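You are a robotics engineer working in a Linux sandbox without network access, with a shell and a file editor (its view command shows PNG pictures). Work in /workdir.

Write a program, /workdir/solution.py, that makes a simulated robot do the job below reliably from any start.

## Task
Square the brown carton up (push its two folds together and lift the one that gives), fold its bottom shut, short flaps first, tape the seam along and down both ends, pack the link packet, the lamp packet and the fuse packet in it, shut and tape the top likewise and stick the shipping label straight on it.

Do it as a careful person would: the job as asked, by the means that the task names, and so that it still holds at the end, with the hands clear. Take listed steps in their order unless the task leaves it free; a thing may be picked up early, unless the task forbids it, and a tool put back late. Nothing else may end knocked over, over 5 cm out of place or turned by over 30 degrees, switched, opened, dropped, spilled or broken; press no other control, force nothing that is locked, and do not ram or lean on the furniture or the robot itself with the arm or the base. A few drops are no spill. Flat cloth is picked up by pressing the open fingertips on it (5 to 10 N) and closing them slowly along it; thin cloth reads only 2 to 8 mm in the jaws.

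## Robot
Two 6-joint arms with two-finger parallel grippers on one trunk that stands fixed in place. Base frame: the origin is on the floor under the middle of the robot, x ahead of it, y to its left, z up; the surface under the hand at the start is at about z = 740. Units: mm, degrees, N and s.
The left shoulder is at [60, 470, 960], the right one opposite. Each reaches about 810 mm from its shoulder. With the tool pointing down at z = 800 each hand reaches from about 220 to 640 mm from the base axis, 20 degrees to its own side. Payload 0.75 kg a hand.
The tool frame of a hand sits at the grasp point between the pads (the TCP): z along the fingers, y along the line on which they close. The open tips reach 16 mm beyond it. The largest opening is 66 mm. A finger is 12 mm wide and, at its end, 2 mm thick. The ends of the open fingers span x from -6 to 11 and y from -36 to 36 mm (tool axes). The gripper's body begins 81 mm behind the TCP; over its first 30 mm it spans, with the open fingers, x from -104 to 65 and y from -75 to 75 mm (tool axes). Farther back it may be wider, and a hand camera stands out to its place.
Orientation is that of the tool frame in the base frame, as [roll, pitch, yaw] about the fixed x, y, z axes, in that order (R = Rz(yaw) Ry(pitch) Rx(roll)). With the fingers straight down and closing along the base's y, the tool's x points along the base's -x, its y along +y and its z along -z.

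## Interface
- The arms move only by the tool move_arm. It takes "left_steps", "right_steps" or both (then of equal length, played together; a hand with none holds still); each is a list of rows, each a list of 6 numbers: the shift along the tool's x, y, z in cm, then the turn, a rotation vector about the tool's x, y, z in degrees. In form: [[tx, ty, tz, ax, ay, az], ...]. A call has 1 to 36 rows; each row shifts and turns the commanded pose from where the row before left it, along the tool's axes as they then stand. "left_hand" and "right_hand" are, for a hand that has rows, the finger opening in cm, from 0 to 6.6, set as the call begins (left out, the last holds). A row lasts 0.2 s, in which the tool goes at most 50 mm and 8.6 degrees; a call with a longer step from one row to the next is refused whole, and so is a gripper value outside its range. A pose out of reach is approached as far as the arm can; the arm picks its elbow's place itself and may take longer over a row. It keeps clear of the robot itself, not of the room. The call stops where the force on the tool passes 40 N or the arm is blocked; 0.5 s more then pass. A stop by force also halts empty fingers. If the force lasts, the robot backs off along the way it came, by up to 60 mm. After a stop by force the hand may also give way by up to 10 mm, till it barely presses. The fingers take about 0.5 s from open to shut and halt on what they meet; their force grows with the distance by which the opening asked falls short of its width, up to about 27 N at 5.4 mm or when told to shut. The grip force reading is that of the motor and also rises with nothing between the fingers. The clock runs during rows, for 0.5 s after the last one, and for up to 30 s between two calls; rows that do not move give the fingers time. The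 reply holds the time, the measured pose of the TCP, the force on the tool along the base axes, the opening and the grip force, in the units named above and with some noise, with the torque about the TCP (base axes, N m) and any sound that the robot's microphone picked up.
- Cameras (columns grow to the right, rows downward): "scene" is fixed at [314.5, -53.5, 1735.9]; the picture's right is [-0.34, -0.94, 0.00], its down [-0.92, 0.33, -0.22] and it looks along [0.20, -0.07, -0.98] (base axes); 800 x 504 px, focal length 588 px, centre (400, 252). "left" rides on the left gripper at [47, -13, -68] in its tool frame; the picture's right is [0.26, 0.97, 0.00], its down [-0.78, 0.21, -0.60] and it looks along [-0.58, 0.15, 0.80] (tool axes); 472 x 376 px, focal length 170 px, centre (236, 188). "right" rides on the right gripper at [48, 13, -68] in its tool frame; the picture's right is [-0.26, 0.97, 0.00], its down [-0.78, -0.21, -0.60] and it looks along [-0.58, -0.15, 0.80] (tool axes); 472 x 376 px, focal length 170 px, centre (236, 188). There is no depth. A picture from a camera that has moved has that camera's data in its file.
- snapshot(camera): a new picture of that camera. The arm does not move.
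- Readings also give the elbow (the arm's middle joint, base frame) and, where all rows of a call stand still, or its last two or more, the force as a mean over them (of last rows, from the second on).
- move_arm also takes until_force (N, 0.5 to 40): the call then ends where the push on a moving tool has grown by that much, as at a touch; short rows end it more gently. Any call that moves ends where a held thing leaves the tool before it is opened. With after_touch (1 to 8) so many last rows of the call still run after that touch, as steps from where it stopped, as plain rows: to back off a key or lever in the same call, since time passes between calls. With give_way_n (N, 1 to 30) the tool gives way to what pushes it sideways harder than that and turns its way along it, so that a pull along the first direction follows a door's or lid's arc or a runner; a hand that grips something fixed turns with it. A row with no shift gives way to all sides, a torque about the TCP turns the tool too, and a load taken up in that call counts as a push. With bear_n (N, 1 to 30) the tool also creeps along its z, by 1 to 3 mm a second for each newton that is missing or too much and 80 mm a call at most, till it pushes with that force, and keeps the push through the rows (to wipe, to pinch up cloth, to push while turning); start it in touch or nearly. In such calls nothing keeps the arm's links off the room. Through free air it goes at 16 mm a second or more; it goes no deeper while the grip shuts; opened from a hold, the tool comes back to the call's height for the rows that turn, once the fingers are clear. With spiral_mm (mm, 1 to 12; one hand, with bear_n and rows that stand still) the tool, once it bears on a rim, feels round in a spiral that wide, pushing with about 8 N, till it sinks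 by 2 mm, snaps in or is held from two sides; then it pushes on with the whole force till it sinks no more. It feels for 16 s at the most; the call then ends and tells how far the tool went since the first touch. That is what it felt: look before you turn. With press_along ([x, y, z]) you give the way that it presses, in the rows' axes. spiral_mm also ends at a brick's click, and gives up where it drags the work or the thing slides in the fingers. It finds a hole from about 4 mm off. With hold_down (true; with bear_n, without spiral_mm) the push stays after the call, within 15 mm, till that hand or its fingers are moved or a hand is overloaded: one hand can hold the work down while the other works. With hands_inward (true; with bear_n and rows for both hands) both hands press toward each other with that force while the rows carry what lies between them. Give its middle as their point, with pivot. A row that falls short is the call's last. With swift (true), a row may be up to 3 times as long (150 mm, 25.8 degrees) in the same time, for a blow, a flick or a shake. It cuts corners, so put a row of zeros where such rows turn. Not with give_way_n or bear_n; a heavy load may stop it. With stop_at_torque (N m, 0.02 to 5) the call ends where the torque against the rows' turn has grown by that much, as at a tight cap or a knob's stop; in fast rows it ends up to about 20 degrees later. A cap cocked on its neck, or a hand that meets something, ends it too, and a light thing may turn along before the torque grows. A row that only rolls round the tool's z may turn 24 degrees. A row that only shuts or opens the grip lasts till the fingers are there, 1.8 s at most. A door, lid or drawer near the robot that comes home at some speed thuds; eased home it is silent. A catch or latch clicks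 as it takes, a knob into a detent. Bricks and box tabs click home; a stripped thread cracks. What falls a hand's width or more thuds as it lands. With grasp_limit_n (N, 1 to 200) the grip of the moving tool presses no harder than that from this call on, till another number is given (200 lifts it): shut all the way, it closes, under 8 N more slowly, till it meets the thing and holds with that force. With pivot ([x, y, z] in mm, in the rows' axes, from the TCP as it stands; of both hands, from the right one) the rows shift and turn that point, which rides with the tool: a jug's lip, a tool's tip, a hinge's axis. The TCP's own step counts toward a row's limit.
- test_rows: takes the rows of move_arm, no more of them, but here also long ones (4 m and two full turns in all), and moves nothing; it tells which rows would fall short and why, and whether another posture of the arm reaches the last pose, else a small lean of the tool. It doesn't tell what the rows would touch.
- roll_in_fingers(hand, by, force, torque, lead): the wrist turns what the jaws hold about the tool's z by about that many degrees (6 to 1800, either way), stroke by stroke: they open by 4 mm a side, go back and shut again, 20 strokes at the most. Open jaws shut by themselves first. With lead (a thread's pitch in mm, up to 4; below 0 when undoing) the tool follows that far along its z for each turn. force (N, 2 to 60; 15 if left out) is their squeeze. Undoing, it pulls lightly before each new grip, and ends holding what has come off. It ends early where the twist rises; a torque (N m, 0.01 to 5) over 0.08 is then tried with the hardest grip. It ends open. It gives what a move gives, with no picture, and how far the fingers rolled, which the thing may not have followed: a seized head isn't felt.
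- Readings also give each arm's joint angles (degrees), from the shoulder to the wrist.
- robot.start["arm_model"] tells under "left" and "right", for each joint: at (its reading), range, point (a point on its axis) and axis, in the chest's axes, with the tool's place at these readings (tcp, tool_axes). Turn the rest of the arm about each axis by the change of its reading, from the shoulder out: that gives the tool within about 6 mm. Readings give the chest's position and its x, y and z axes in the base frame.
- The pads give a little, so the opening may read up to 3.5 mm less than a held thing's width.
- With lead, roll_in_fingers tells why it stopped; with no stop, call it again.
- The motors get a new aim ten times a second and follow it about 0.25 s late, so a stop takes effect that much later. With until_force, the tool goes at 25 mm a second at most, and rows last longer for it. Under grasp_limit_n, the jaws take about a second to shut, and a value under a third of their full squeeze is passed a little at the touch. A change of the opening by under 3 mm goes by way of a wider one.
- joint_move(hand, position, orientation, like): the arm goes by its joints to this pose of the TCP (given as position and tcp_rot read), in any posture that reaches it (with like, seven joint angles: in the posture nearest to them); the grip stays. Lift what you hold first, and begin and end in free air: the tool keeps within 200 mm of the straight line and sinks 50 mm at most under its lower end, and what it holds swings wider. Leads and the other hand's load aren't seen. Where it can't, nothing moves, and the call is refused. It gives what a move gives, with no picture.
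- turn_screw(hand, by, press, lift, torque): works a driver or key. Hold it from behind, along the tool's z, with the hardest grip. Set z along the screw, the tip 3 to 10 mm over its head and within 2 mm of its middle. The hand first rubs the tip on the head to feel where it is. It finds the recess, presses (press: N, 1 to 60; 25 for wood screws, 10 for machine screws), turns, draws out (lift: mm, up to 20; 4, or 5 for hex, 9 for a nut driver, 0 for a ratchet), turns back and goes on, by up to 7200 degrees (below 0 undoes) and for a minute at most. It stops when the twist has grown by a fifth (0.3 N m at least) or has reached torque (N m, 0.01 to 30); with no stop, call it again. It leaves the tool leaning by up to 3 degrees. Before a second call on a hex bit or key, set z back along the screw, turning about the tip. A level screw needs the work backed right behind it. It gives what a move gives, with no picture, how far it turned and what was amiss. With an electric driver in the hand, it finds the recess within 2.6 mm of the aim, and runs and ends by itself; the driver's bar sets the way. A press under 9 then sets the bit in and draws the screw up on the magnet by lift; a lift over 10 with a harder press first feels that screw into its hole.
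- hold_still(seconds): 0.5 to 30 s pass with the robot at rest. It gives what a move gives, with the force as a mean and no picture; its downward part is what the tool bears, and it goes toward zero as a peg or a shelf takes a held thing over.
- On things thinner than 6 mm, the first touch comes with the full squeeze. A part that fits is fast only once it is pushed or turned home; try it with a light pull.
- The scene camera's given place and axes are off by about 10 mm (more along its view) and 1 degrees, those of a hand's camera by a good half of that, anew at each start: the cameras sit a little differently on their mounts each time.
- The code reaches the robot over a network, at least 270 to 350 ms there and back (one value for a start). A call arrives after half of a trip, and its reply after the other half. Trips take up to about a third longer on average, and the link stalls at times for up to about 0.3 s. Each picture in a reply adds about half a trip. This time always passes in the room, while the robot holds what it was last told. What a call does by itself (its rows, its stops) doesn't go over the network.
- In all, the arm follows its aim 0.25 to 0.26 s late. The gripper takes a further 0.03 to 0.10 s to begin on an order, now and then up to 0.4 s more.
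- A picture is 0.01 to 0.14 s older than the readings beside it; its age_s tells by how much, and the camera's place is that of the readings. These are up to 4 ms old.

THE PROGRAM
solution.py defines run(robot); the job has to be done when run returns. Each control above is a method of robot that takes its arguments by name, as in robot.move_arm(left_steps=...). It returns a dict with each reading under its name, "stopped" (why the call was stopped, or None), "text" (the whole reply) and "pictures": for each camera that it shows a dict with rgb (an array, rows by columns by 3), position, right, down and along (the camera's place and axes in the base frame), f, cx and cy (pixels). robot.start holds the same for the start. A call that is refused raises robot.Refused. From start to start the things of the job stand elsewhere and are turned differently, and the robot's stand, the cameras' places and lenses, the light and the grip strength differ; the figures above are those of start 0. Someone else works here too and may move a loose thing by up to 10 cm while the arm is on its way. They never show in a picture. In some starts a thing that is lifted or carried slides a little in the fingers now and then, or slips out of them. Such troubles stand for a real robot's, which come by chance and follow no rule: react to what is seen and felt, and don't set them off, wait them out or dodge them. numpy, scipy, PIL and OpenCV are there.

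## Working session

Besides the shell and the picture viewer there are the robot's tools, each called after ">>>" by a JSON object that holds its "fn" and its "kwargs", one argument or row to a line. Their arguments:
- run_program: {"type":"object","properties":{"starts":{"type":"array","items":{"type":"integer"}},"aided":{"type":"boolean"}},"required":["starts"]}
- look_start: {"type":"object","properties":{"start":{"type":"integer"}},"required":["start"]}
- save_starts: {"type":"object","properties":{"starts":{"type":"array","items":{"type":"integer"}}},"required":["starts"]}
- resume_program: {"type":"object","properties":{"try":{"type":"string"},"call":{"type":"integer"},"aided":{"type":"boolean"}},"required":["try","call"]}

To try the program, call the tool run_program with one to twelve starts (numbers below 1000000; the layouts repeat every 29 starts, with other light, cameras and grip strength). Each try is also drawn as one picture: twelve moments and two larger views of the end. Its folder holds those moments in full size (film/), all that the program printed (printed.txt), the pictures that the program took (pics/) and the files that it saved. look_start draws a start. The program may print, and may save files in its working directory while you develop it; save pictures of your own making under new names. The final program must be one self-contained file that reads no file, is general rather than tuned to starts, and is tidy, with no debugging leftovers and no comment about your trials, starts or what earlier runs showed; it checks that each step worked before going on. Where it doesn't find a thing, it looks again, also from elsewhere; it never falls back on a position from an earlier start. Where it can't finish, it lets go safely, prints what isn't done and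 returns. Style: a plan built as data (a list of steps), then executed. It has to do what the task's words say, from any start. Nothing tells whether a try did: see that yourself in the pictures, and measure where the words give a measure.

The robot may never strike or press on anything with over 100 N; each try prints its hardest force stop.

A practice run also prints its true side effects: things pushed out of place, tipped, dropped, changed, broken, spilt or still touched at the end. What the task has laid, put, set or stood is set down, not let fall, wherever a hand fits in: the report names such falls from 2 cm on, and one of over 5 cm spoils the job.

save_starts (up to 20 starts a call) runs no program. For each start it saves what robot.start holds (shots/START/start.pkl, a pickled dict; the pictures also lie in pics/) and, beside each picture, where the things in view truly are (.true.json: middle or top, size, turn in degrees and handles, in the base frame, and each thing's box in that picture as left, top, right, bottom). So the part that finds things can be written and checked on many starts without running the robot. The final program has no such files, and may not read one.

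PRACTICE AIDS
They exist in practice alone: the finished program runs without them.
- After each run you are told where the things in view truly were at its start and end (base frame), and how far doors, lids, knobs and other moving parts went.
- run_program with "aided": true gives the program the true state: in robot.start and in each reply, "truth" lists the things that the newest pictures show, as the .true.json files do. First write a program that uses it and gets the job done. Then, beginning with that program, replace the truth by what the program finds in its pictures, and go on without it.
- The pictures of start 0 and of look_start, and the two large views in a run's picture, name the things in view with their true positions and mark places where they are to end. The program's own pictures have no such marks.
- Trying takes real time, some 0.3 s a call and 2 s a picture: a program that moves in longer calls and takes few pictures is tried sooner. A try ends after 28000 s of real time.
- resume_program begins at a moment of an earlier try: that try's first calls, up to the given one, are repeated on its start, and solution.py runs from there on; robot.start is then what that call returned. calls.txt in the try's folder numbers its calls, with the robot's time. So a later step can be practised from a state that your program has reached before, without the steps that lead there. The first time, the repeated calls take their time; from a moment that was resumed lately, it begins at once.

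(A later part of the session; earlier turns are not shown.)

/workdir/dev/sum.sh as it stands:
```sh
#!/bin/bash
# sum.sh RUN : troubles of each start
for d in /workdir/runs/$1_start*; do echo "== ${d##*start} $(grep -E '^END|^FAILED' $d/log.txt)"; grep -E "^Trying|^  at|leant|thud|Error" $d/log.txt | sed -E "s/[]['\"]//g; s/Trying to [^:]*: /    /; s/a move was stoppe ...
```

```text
truly, at the end (base frame, mm): brown carton middle [271.0, -163.0, 854.0], turned -96.0 degrees; link packet middle [476.0, 227.0, 757.0], turned -180.0 degrees; brown carton inside top [341.0, -170.0, 899.0], turned -96.0 degrees; lamp packet middle [556.0, 227.0, 759.0], turned 180.0 degrees; fuse packet middle [316.0, 228.0, 755.0], turned 0.0 degrees; shipping label middle [640.0, 76.0, 815.0], turned -72.0 degrees; brown carton front bottom flap middle [305.0, -166.0, 903.0], turned to 90.3 degrees (shut 90.0, open 0.0); brown carton left bottom flap middle [346.0, -107.0, 901.0], turned to 90.0 degrees (shut 90.0, open 0.0); brown carton back bottom flap middle [376.0, -180.0, 906.0], turned to 89.4 degrees (shut 90.0, open 0.0); brown carton right bottom flap middle [336.0, -239.0, 901.0], turned to 90.0 degrees (shut 90.0, open 0.0); brown carton left wall middle [353.0, -72.0, 857.0], turned to 87.3 degrees (shut 90.0, open 0.0); red tape gun middle [379.0, -118.0, 1069.0], turned 88.0 degrees; brown carton back wall middle [413.0, -184.0, 859.0], turned to 92.7 degrees (shut 90.0, open 0.0); brown carton right wall middle [332.0, -275.0, 856.0], turned to 87.3 degrees (shut 90.0, open 0.0); brown carton front top flap middle [275.0, -163.0, 770.0], turned to 0.5 degrees (shut 90.0, open 0.0)
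truly, parts that move: brown carton back bottom flap turns from 90 (shut) to 0 (open) degrees: 0 at the start, 0 to 90.3 on the way, 89.4 at the end; brown carton back wall turns from 90 (shut) to 0 (open) degrees: 178 at the start, 45 to 178 on the way, 92.7 at the end; brown carton front bottom flap turns from 90 (shut) to 0 (open) degrees: 0 at the start, -2.1 to 90.3 on the way, 90.3 at the end; brown carton left bottom flap turns from 90 (shut) to 0 (open) degrees: 0 at the start, 0 to 111.5 on the way, 90 at the end; brown carton left wall turns from 90 (shut) to 0 (open) degrees: 2 at the start, 2 to 135 on the way, 87.3 at the end; brown carton back top flap turns from 90 (shut) to 0 (open) degrees: 0 at the start, -0.9 to 2.1 on the way, -0.9 at the end; brown carton front top flap turns from 90 (shut) to 0 (open) degrees: 0 at the start, -1.6 to 3.9 on the way, 0.5 at the end; brown carton left top flap turns from 90 (shut) to 0 (open) degrees: 0 at the start, 0 to 4.4 on the way, 4.4 at the end
Traceback (most recent call last):
  File "solution.py", line 4, in run
    b=begin(robot); steps(b,tries=3)
                    ~~~~~^^^^^^^^^^^
  File "/workdir/dev/lib.py", line 186, in steps
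    if not attempt(b,step._replace(actions=acts,tries=tries or step.tries)): print('FAILED'); return False
           ~~~~~~~^^^^^^^^^^^^^^^^^^^^^^^^^^^^^^^^^^^^^^^^^^^^^^^^^^^^^^^^^
  File "/workdir/src/z_job.py", line 49, in attempt
    action(job, *arguments)
    ~~~~~~^^^^^^^^^^^^^^^^^
  File "/workdir/dev/lib.py", line 177, in g
    try: f(b,*a)
         ~^^^^^^
  File "/workdir/src/j_tape.py", line 148, in lay_tape
    self.locate(skew=0)
    ~~~~~~~~~~~^^^^^^^^
  File "/workdir/dev/lib.py", line 141, in g
    r=f(b,*a,**k)
  File "/workdir/src/f_bench.py", line 126, in locate
    if not self.seek(hands, judge):
           ~~~~~~~~~^^^^^^^^^^^^^^
  File "/workdir/src/f_bench.py", line 77, in seek
    if judge(self.views(*hands)):
       ~~~~~^^^^^^^^^^^^^^^^^^^^
  File "/workdir/src/f_bench.py", line 120, in judge
    share, state = best_fit(views, carton_shape, guesses, *how)
                   ~~~~~~~~^^^^^^^^^^^^^^^^^^^^^^^^^^^^^^^^^^^^
  File "/workdir/dev/lib.py", line 149, in best_fit
    r=_best(*a,**k); SH.append(round(float(r[0]),2)); return r
  File "/workdir/src/c_vision.py", line 168, in best_fit
    return max((fit(views, build, guess, *how) for guess in guesses), key=lambda found: found[0])
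ValueError: max() iterable argument is empty

start 12: the program ran to its end; ended at 656 s after 354 calls; force stops 3, the hardest at 47 N; side effects: none; picture: runs/058_start12/film.png
truly, at the start (base frame, mm): brown carton middle [351.0, -215.0, 742.0], turned -61.0 degrees; link packet middle [391.0, 0.0, 757.0], turned 98.0 degrees; brown carton inside top [314.0, -236.0, 813.0], turned -61.0 degrees; lamp packet middle [465.0, 164.0, 759.0], turned -20.0 degrees; fuse packet middle [261.0, 149.0, 755.0], turned 144.0 degrees; shipping label middle [521.0, 20.0, 815.0], turned -101.0 degrees; brown carton back wall middle [419.0, -338.0, 751.0], turned to 178.0 degrees (shut 90.0, open 0.0); brown carton back bottom flap middle [346.0, -378.0, 751.0], turned to 0.0 degrees (shut 90.0, open 0.0); brown carton back top flap middle [492.0, -297.0, 751.0], turned to 0.0 degrees (shut 90.0, open 0.0); brown carton front bottom flap middle [278.0, -256.0, 742.0], turned to 0.0 degrees (shut 90.0, open 0.0); brown carton left wall middle [337.0, -189.0, 748.0], turned to 2.0 degrees (shut 90.0, open 0.0); brown carton left bottom flap middle [267.0, -228.0, 748.0], turned to 0.0 degrees (shut 90.0, open 0.0); brown carton front top flap middle [425.0, -175.0, 742.0], turned to 0.0 degrees (shut 90.0, open 0.0); red tape gun middle [399.0, -548.0, 769.0], turned 20.0 degrees; brown carton left top flap middle [407.0, -150.0, 748.0], turned to 0.0 degrees (shut 90.0, open 0.0); label feeder middle [553.0, 14.0, 777.0], turned -101.0 degrees
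truly, at the end (base frame, mm): brown carton middle [396.0, -157.0, 742.0], turned -89.0 degrees; link packet middle [333.0, 245.0, 757.0], turned -90.0 degrees; brown carton inside top [354.0, -157.0, 813.0], turned -89.0 degrees; lamp packet middle [439.0, 227.0, 759.0], turned 0.0 degrees; fuse packet middle [512.0, 227.0, 755.0], turned -179.0 degrees; shipping label middle [521.0, 20.0, 815.0], turned -101.0 degrees; red tape gun middle [400.0, -548.0, 769.0], turned 19.0 degrees; brown carton right wall middle [397.0, -262.0, 814.0], turned to 87.3 degrees (shut 90.0, open 0.0); brown carton right bottom flap middle [353.0, -227.0, 815.0], turned to 89.9 degrees (shut 90.0, open 0.0); brown carton right top flap middle [477.0, -261.0, 813.0], turned to 0.1 degrees (shut 90.0, open 0.0); brown carton back wall middle [396.0, -163.0, 885.0], turned to 92.7 degrees (shut 90.0, open 0.0); brown carton back bottom flap middle [348.0, -164.0, 850.0], turned to 90.0 degrees (shut 90.0, open 0.0); brown carton back top flap middle [480.0, -162.0, 885.0], turned to 0.6 degrees (shut 90.0, open 0.0)
truly, parts that move: brown carton back wall turns from 90 (shut) to 0 (open) degrees: 178 at the start, 45 to 178 on the way, 92.7 at the end; brown carton back bottom flap turns from 90 (shut) to 0 (open) degrees: 0 at the start, 0 to 90.3 on the way, 90 at the end; brown carton back top flap turns from 90 (shut) to 0 (open) degrees: 0 at the start, -0.9 to 1.3 on the way, 0.6 at the end; brown carton front bottom flap turns from 90 (shut) to 0 (open) degrees: 0 at the start, 0 to 90.3 on the way, 90.3 at the end; brown carton left wall turns from 90 (shut) to 0 (open) degrees: 2 at the start, 2 to 135 on the way, 87.3 at the end; brown carton left bottom flap turns from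 90 (shut) to 0 (open) degrees: 0 at the start, 0 to 113 on the way, 89.9 at the end; brown carton front top flap turns from 90 (shut) to 0 (open) degrees: 0 at the start, -1.4 to 1.3 on the way, 0.6 at the end; brown carton left top flap turns from 90 (shut) to 0 (open) degrees: 0 at the start, 0 to 0 on the way, 0 at the end

start 15: the program ran to its end; ended at 786 s after 463 calls; force stops 1, the hardest at 40 N; side effects: none; picture: runs/058_start15/film.png
truly, at the start (base frame, mm): brown carton middle [392.0, -207.0, 742.0], turned -74.0 degrees; link packet middle [426.0, -25.0, 757.0], turned 54.0 degrees; brown carton inside top [351.0, -218.0, 813.0], turned -74.0 degrees; lamp packet middle [626.0, -52.0, 759.0], turned -93.0 degrees; fuse packet middle [375.0, 95.0, 755.0], turned -180.0 degrees; shipping label middle [631.0, 86.0, 815.0], turned -74.0 degrees; brown carton back wall middle [429.0, -342.0, 751.0], turned to 178.0 degrees (shut 90.0, open 0.0); brown carton back bottom flap middle [348.0, -364.0, 751.0], turned to 0.0 degrees (shut 90.0, open 0.0); brown carton back top flap middle [510.0, -319.0, 751.0], turned to 0.0 degrees (shut 90.0, open 0.0); brown carton left wall middle [384.0, -178.0, 748.0], turned to 2.0 degrees (shut 90.0, open 0.0); brown carton left top flap middle [461.0, -156.0, 748.0], turned to 0.0 degrees (shut 90.0, open 0.0); brown carton front bottom flap middle [311.0, -229.0, 742.0], turned to 0.0 degrees (shut 90.0, open 0.0); brown carton left bottom flap middle [307.0, -199.0, 748.0], turned to 0.0 degrees (shut 90.0, open 0.0); brown carton front top flap middle [473.0, -184.0, 742.0], turned to 0.0 degrees (shut 90.0, open 0.0); red tape gun middle [527.0, -519.0, 769.0], turned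 14.0 degrees; label feeder middle [663.0, 95.0, 777.0], turned -74.0 degrees
truly, at the end (base frame, mm): brown carton middle [287.0, -176.0, 855.0], turned -90.0 degrees; link packet middle [435.0, 224.0, 757.0], turned 0.0 degrees; brown carton inside top [358.0, -176.0, 899.0], turned -90.0 degrees; lamp packet middle [508.0, 226.0, 759.0], turned 0.0 degrees; fuse packet middle [314.0, 227.0, 755.0], turned 180.0 degrees; shipping label middle [631.0, 86.0, 815.0], turned -74.0 degrees; brown carton right wall middle [360.0, -278.0, 857.0], turned to 89.9 degrees (shut 90.0, open 0.0); red tape gun middle [532.0, -518.0, 769.0], turned 14.0 degrees; brown carton right bottom flap middle [358.0, -242.0, 903.0], turned to 86.8 degrees (shut 90.0, open 0.0); brown carton right top flap middle [362.0, -277.0, 777.0], turned to 0.4 degrees (shut 90.0, open 0.0); brown carton front bottom flap middle [313.0, -176.0, 926.0], turned to 51.4 degrees (shut 90.0, open 0.0); brown carton back bottom flap middle [401.0, -175.0, 929.0], turned to 51.4 degrees (shut 90.0, open 0.0); brown carton back wall middle [431.0, -175.0, 859.0], turned to 90.1 degrees (shut 90.0, open 0.0)
truly, parts that move: brown carton back wall turns from 90 (shut) to 0 (open) degrees: 178 at the start, 45 to 178 on the way, 90.1 at the end; brown carton back bottom flap turns from 90 (shut) to 0 (open) degrees: 0 at the start, -0.3 to 90.3 on the way, 51.4 at the end; brown carton back top flap turns from 90 (shut) to 0 (open) degrees: 0 at the start, -1.5 to 1.9 on the way, 0.6 at the end; brown carton left wall turns from 90 (shut) to 0 (open) degrees: 2 at the start, 2 to 135 on the way, 89.9 at the end; brown carton left top flap turns from 90 (shut) to 0 (open) degrees: 0 at the start,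 -0.1 to 0.3 on the way, -0 at the end; brown carton front bottom flap turns from 90 (shut) to 0 (open) degrees: 0 at the start, 0 to 90.3 on the way, 51.4 at the end; brown carton left bottom flap turns from 90 (shut) to 0 (open) degrees: 0 at the start, 0 to 108.2 on the way, 86.8 at the end; brown carton front top flap turns from 90 (shut) to 0 (open) degrees: 0 at the start, -1.8 to 15.1 on the way, 1.3 at the end

start 16: the program ran to its end; ended at 1157 s after 642 calls; force stops 0; side effects: none; picture: runs/058_start16/film.png
truly, at the start (base frame, mm): brown carton middle [385.0, -182.0, 742.0], turned -65.0 degrees; link packet middle [371.0, 178.0, 757.0], turned -98.0 degrees; brown carton inside top [347.0, -200.0, 813.0], turned -65.0 degrees; lamp packet middle [502.0, 49.0, 759.0], turned 17.0 degrees; fuse packet middle [379.0, 86.0, 755.0], turned 55.0 degrees; shipping label middle [591.0, 106.0, 815.0], turned -87.0 degrees; brown carton left bottom flap middle [300.0, -189.0, 748.0], turned to 0.0 degrees (shut 90.0, open 0.0); brown carton left wall middle [372.0, -155.0, 748.0], turned to 2.0 degrees (shut 90.0, open 0.0); brown carton front bottom flap middle [309.0, -218.0, 742.0], turned to 0.0 degrees (shut 90.0, open 0.0); brown carton back bottom flap middle [369.0, -344.0, 751.0], turned to 0.0 degrees (shut 90.0, open 0.0); brown carton back wall middle [445.0, -308.0, 751.0], turned to 178.0 degrees (shut 90.0, open 0.0); brown carton left top flap middle [444.0, -121.0, 748.0], turned to 0.0 degrees (shut 90.0, open 0.0); brown carton front top flap middle [461.0, -146.0, 742.0], turned to 0.0 degrees (shut 90.0, open 0.0); brown carton back top flap middle [521.0, -273.0, 751.0], turned to 0.0 degrees (shut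 90.0, open 0.0); label feeder middle [624.0, 108.0, 777.0], turned -87.0 degrees; carton leaflet middle [743.0, -216.0, 873.0], turned -93.0 degrees
truly, at the end (base frame, mm): brown carton middle [410.0, -183.0, 790.0], turned -94.0 degrees; shipping label middle [591.0, 106.0, 815.0], turned -87.0 degrees; red tape gun middle [507.0, -560.0, 769.0], turned -6.0 degrees; brown carton right wall middle [332.0, -280.0, 790.0], turned to 89.2 degrees (shut 90.0, open 0.0); brown carton right top flap middle [334.0, -245.0, 834.0], turned to 90.0 degrees (shut 90.0, open 0.0); brown carton front top flap middle [375.0, -180.0, 838.0], turned to 90.1 degrees (shut 90.0, open 0.0); brown carton back top flap middle [302.0, -177.0, 838.0], turned to 90.3 degrees (shut 90.0, open 0.0)
truly, parts that move: brown carton left bottom flap turns from 90 (shut) to 0 (open) degrees: 0 at the start, 0 to 108.4 on the way, 89.7 at the end; brown carton left wall turns from 90 (shut) to 0 (open) degrees: 2 at the start, 2 to 135 on the way, 89.2 at the end; brown carton front bottom flap turns from 90 (shut) to 0 (open) degrees: 0 at the start, 0 to 90.3 on the way, 90 at the end; brown carton back bottom flap turns from 90 (shut) to 0 (open) degrees: 0 at the start, 0 to 90.4 on the way, 89.7 at the end; brown carton back wall turns from 90 (shut) to 0 (open) degrees: 178 at the start, 45 to 178 on the way, 90.8 at the end; brown carton left top flap turns from 90 (shut) to 0 (open) degrees: 0 at the start, 0 to 106.5 on the way, 90 at the end; brown carton front top flap turns from 90 (shut) to 0 (open) degrees: 0 at the start, -1.6 to 90.3 on the way, 90.1 at the end; brown carton back top flap turns from 90 (shut) to 0 (open) degrees: 0 at the start, -0.1 to 90.3 on the way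, 90.3 at the end

start 17: the program ran to its end; ended at 1222 s after 666 calls; force stops 0; side effects: none; picture: runs/058_start17/film.png
truly, at the start (base frame, mm): brown carton middle [429.0, -224.0, 742.0], turned -79.0 degrees; link packet middle [397.0, -30.0, 757.0], turned -91.0 degrees; brown carton inside top [388.0, -232.0, 813.0], turned -79.0 degrees; lamp packet middle [450.0, 132.0, 759.0], turned 19.0 degrees; fuse packet middle [327.0, 136.0, 755.0], turned -6.0 degrees; shipping label middle [564.0, 44.0, 815.0], turned -93.0 degrees; brown carton back bottom flap middle [373.0, -377.0, 751.0], turned to 0.0 degrees (shut 90.0, open 0.0); brown carton back wall middle [455.0, -361.0, 751.0], turned to 178.0 degrees (shut 90.0, open 0.0); brown carton front bottom flap middle [347.0, -240.0, 742.0], turned to 0.0 degrees (shut 90.0, open 0.0); brown carton left bottom flap middle [345.0, -209.0, 748.0], turned to 0.0 degrees (shut 90.0, open 0.0); brown carton back top flap middle [538.0, -345.0, 751.0], turned to 0.0 degrees (shut 90.0, open 0.0); brown carton left wall middle [423.0, -194.0, 748.0], turned to 2.0 degrees (shut 90.0, open 0.0); brown carton front top flap middle [511.0, -208.0, 742.0], turned to 0.0 degrees (shut 90.0, open 0.0); brown carton left top flap middle [502.0, -179.0, 748.0], turned to 0.0 degrees (shut 90.0, open 0.0); label feeder middle [597.0, 42.0, 777.0], turned -93.0 degrees; red tape gun middle [499.0, -575.0, 769.0], turned 22.0 degrees
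truly, at the end (base frame, mm): brown carton middle [415.0, -178.0, 790.0], turned -92.0 degrees; shipping label middle [564.0, 44.0, 815.0], turned -93.0 degrees; red tape gun middle [502.0, -565.0, 769.0], turned 24.0 degrees; brown carton right wall middle [339.0, -279.0, 790.0], turned to 88.6 degrees (shut 90.0, open 0.0); brown carton right top flap middle [340.0, -243.0, 834.0], turned to 90.0 degrees (shut 90.0, open 0.0); brown carton back top flap middle [307.0, -177.0, 838.0], turned to 90.3 degrees (shut 90.0, open 0.0); brown carton front top flap middle [379.0, -177.0, 838.0], turned to 89.9 degrees (shut 90.0, open 0.0)
truly, parts that move: brown carton back bottom flap turns from 90 (shut) to 0 (open) degrees: 0 at the start, 0 to 90.3 on the way, 90 at the end; brown carton back wall turns from 90 (shut) to 0 (open) degrees: 178 at the start, 45 to 178 on the way, 91.4 at the end; brown carton front bottom flap turns from 90 (shut) to 0 (open) degrees: 0 at the start, 0 to 90.3 on the way, 90 at the end; brown carton left bottom flap turns from 90 (shut) to 0 (open) degrees: 0 at the start, 0 to 111.2 on the way, 89.7 at the end; brown carton back top flap turns from 90 (shut) to 0 (open) degrees: 0 at the start, -0.7 to 90.3 on the way, 90.3 at the end; brown carton left wall turns from 90 (shut) to 0 (open) degrees: 2 at the start, 2 to 135 on the way, 88.6 at the end; brown carton front top flap turns from 90 (shut) to 0 (open) degrees: 0 at the start, -1.6 to 90.3 on the way, 89.9 at the end; brown carton left top flap turns from 90 (shut) to 0 (open) degrees: 0 at the start, 0 to 112.5 on the way, 90 at the end

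start 18: the program ran to its end; ended at 945 s after 519 calls; force stops 0; side effects: none; picture: runs/058_start18/film.png
truly, at the start (base frame, mm): brown carton middle [441.0, -103.0, 742.0], turned -82.0 degrees; link packet middle [463.0, 92.0, 757.0], turned -78.0 degrees; brown carton inside top [399.0, -109.0, 813.0], turned -82.0 degrees; lamp packet middle [501.0, 209.0, 759.0], turned -105.0 degrees; fuse packet middle [378.0, 301.0, 755.0], turned 89.0 degrees; shipping label middle [663.0, 144.0, 815.0], turned -87.0 degrees; brown carton left bottom flap middle [357.0, -84.0, 748.0], turned to 0.0 degrees (shut 90.0, open 0.0); brown carton front bottom flap middle [357.0, -114.0, 742.0], turned to 0.0 degrees (shut 90.0, open 0.0); brown carton left wall middle [437.0, -74.0, 748.0], turned to 2.0 degrees (shut 90.0, open 0.0); brown carton back bottom flap middle [376.0, -253.0, 751.0], turned to 0.0 degrees (shut 90.0, open 0.0); brown carton back wall middle [459.0, -242.0, 751.0], turned to 178.0 degrees (shut 90.0, open 0.0); brown carton left top flap middle [516.0, -63.0, 748.0], turned to 0.0 degrees (shut 90.0, open 0.0); brown carton front top flap middle [524.0, -92.0, 742.0], turned to 0.0 degrees (shut 90.0, open 0.0); brown carton back top flap middle [542.0, -231.0, 751.0], turned to 0.0 degrees (shut 90.0, open 0.0)
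truly, at the end (base frame, mm): brown carton middle [439.0, -178.0, 790.0], turned -96.0 degrees; shipping label middle [333.0, -166.0, 840.0], turned 174.0 degrees; brown carton right wall middle [357.0, -273.0, 790.0], turned to 89.0 degrees (shut 90.0, open 0.0); brown carton right top flap middle [360.0, -237.0, 834.0], turned to 89.9 degrees (shut 90.0, open 0.0); red tape gun middle [606.0, -495.0, 769.0], turned -5.0 degrees; brown carton back top flap middle [331.0, -169.0, 838.0], turned to 90.2 degrees (shut 90.0, open 0.0); brown carton front top flap middle [403.0, -174.0, 838.0], turned to 90.2 degrees (shut 90.0, open 0.0)
truly, parts that move: brown carton left bottom flap turns from 90 (shut) to 0 (open) degrees: 0 at the start, 0 to 110 on the way, 89.7 at the end; brown carton front bottom flap turns from 90 (shut) to 0 (open) degrees: 0 at the start, 0 to 90.3 on the way, 90 at the end; brown carton left wall turns from 90 (shut) to 0 (open) degrees: 2 at the start, 2 to 135 on the way, 89 at the end; brown carton back bottom flap turns from 90 (shut) to 0 (open) degrees: 0 at the start, 0 to 90.4 on the way, 89.8 at the end; brown carton back wall turns from 90 (shut) to 0 (open) degrees: 178 at the start, 45 to 178 on the way, 91 at the end; brown carton left top flap turns from 90 (shut) to 0 (open) degrees: 0 at the start, 0 to 97.7 on the way, 89.9 at the end; brown carton front top flap turns from 90 (shut) to 0 (open) degrees: 0 at the start, -2.1 to 90.3 on the way, 90.2 at the end; brown carton back top flap turns from 90 (shut) to 0 (open) degrees: 0 at the start, -0.7 to 90.3 on the way, 90.2 at the end
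```

```bash
cd /workdir; dev/sum.sh 058
```

```text
== 10 FAILED
  at lay_tape:150, press_on:126, roll:118, move:380 473
    a move was stopped: out of reach.
  at lay_tape:150, press_on:126, roll:118, move:380 578
    a move was stopped: out of reach.
  at stand:223 679
    the carton does not come to stand where it should.
== 11 
  at take_gun:85, gauge_gun:54 228
    the gun does not sit right in the hand.
== 12 FAILED
  at stand:218, carry:199, move:380, play:411 294
    row 3 (left hand): the force on the tool passed its limit at 44 N 
  at stand:218, carry:199, move:380, play:411 318
    row 3 (left hand): the force on the tool passed its limit at 47 N 
  at stand:218, carry:199, move:380, play:411 342
    row 3 (left hand): the force on the tool passed its limit at 40 N 
== 15 FAILED
  at square:164, push_folds:116, move:380, play:411 137
    row 6 (right hand): the force on the tool passed its limit at 40 N 
  at lay_tape:144 270
    the roller does not get over the edge.
  at stand:223 364
    the carton does not come to stand where it should.
  at stand:223 457
    the carton does not come to stand where it should.
== 16 FAILED
  at lay_tape:147, hold_flaps:61, make_up:440, stay:414 501
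    a move was stopped: out of reach.
  at lay_tape:147, hold_flaps:61, make_up:440, stay:414 565
    a move was stopped: out of reach.
  at lay_tape:147, hold_flaps:61, make_up:440, stay:414 630
    a move was stopped: out of reach.
== 17 FAILED
  at lay_tape:150, press_on:126, roll:118, move:380 507
    a move was stopped: out of reach.
  at stand:223 602
    the carton does not come to stand where it should.
  at lay_tape:144 655
    the roller does not get over the edge.
== 18 END call 519 t 945
== 29 END call 637 t 1151
  at lay_tape:144 501
    the roller does not get over the edge.
== 3 FAILED
  at fold_longs:125, move:378, onward:174 219
    the right wrist would have to flip.
  227 heard: thud
  at stand:215, locate:127 242
    cannot make out the carton.
  at stand:215, locate:127 262
    cannot make out the carton.
== 34 FAILED
  at square:163, lay_straight:74, move:380, play:411 134
    a move was stopped: out of reach.
  at stand:218, carry:199, move:380, play:411 337
    row 3 (left hand): the force on the tool passed its limit at 44 N 
  at stand:218, carry:199, move:380, play:411 361
    row 3 (left hand): the force on the tool passed its limit at 40 N 
  at stand:218, carry:199, move:380, play:411 385
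    row 3 (left hand): the force on the tool passed its limit at 40 N 
== 4 FAILED
  at make_room:81, pick_packet:102, move:380, play:411 61
    row 4 (right hand): the held thing left the tool
  at check_tape:172 290
    tape is missing along the seam.
  at check_tape:161 627
    the flaps have come open.
  at lay_tape:150, press_on:126, roll:118, move:380 708
    a move was stopped: out of reach.
  at lay_tape:150, press_on:126, roll:118, move:380 826
    a move was stopped: out of reach.
== 7 
  at square:163, lay_straight:74, move:380, play:411 106
    a move was stopped: out of reach.
```

```bash
cd /workdir && wc -l src/*.py && dev/sum.sh 058 2>&1 | head -150
```

```text
   151 src/a_geometry.py
   453 src/b_arms.py
   222 src/c_vision.py
   112 src/d_things.py
    70 src/e_calibrate.py
   144 src/f_bench.py
   167 src/g_packets.py
   225 src/h_carton.py
   169 src/i_flaps.py
   174 src/j_tape.py
   117 src/k_label.py
    66 src/z_job.py
  2070 total
== 10 FAILED
  at lay_tape:150, press_on:126, roll:118, move:380 473
    a move was stopped: out of reach.
  at lay_tape:150, press_on:126, roll:118, move:380 578
    a move was stopped: out of reach.
  at stand:223 679
    the carton does not come to stand where it should.
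== 11 
  at take_gun:85, gauge_gun:54 228
    the gun does not sit right in the hand.
== 12 FAILED
  at stand:218, carry:199, move:380, play:411 294
    row 3 (left hand): the force on the tool passed its limit at 44 N 
  at stand:218, carry:199, move:380, play:411 318
    row 3 (left hand): the force on the tool passed its limit at 47 N 
  at stand:218, carry:199, move:380, play:411 342
    row 3 (left hand): the force on the tool passed its limit at 40 N 
== 15 FAILED
  at square:164, push_folds:116, move:380, play:411 137
    row 6 (right hand): the force on the tool passed its limit at 40 N 
  at lay_tape:144 270
    the roller does not get over the edge.
  at stand:223 364
    the carton does not come to stand where it should.
  at stand:223 457
    the carton does not come to stand where it should.
== 16 FAILED
  at lay_tape:147, hold_flaps:61, make_up:440, stay:414 501
    a move was stopped: out of reach.
  at lay_tape:147, hold_flaps:61, make_up:440, stay:414 565
    a move was stopped: out of reach.
  at lay_tape:147, hold_flaps:61, make_up:440, stay:414 630
    a move was stopped: out of reach.
== 17 FAILED
  at lay_tape:150, press_on:126, roll:118, move:380 507
    a move was stopped: out of reach.
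  at stand:223 602
    the carton does not come to stand where it should.
  at lay_tape:144 655
    the roller does not get over the edge.
== 18 END call 519 t 945
== 29 END call 637 t 1151
  at lay_tape:144 501
    the roller does not get over the edge.
== 3 FAILED
  at fold_longs:125, move:378, onward:174 219
    the right wrist would have to flip.
  227 heard: thud
  at stand:215, locate:127 242
    cannot make out the carton.
  at stand:215, locate:127 262
    cannot make out the carton.
== 34 FAILED
  at square:163, lay_straight:74, move:380, play:411 134
    a move was stopped: out of reach.
  at stand:218, carry:199, move:380, play:411 337
    row 3 (left hand): the force on the tool passed its limit at 44 N 
  at stand:218, carry:199, move:380, play:411 361
    row 3 (left hand): the force on the tool passed its limit at 40 N 
  at stand:218, carry:199, move:380, play:411 385
    row 3 (left hand): the force on the tool passed its limit at 40 N 
== 4 FAILED
  at make_room:81, pick_packet:102, move:380, play:411 61
    row 4 (right hand): the held thing left the tool
  at check_tape:172 290
    tape is missing along the seam.
  at check_tape:161 627
    the flaps have come open.
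  at lay_tape:150, press_on:126, roll:118, move:380 708
    a move was stopped: out of reach.
  at lay_tape:150, press_on:126, roll:118, move:380 826
    a move was stopped: out of reach.
== 7 
  at square:163, lay_straight:74, move:380, play:411 106
    a move was stopped: out of reach.
```

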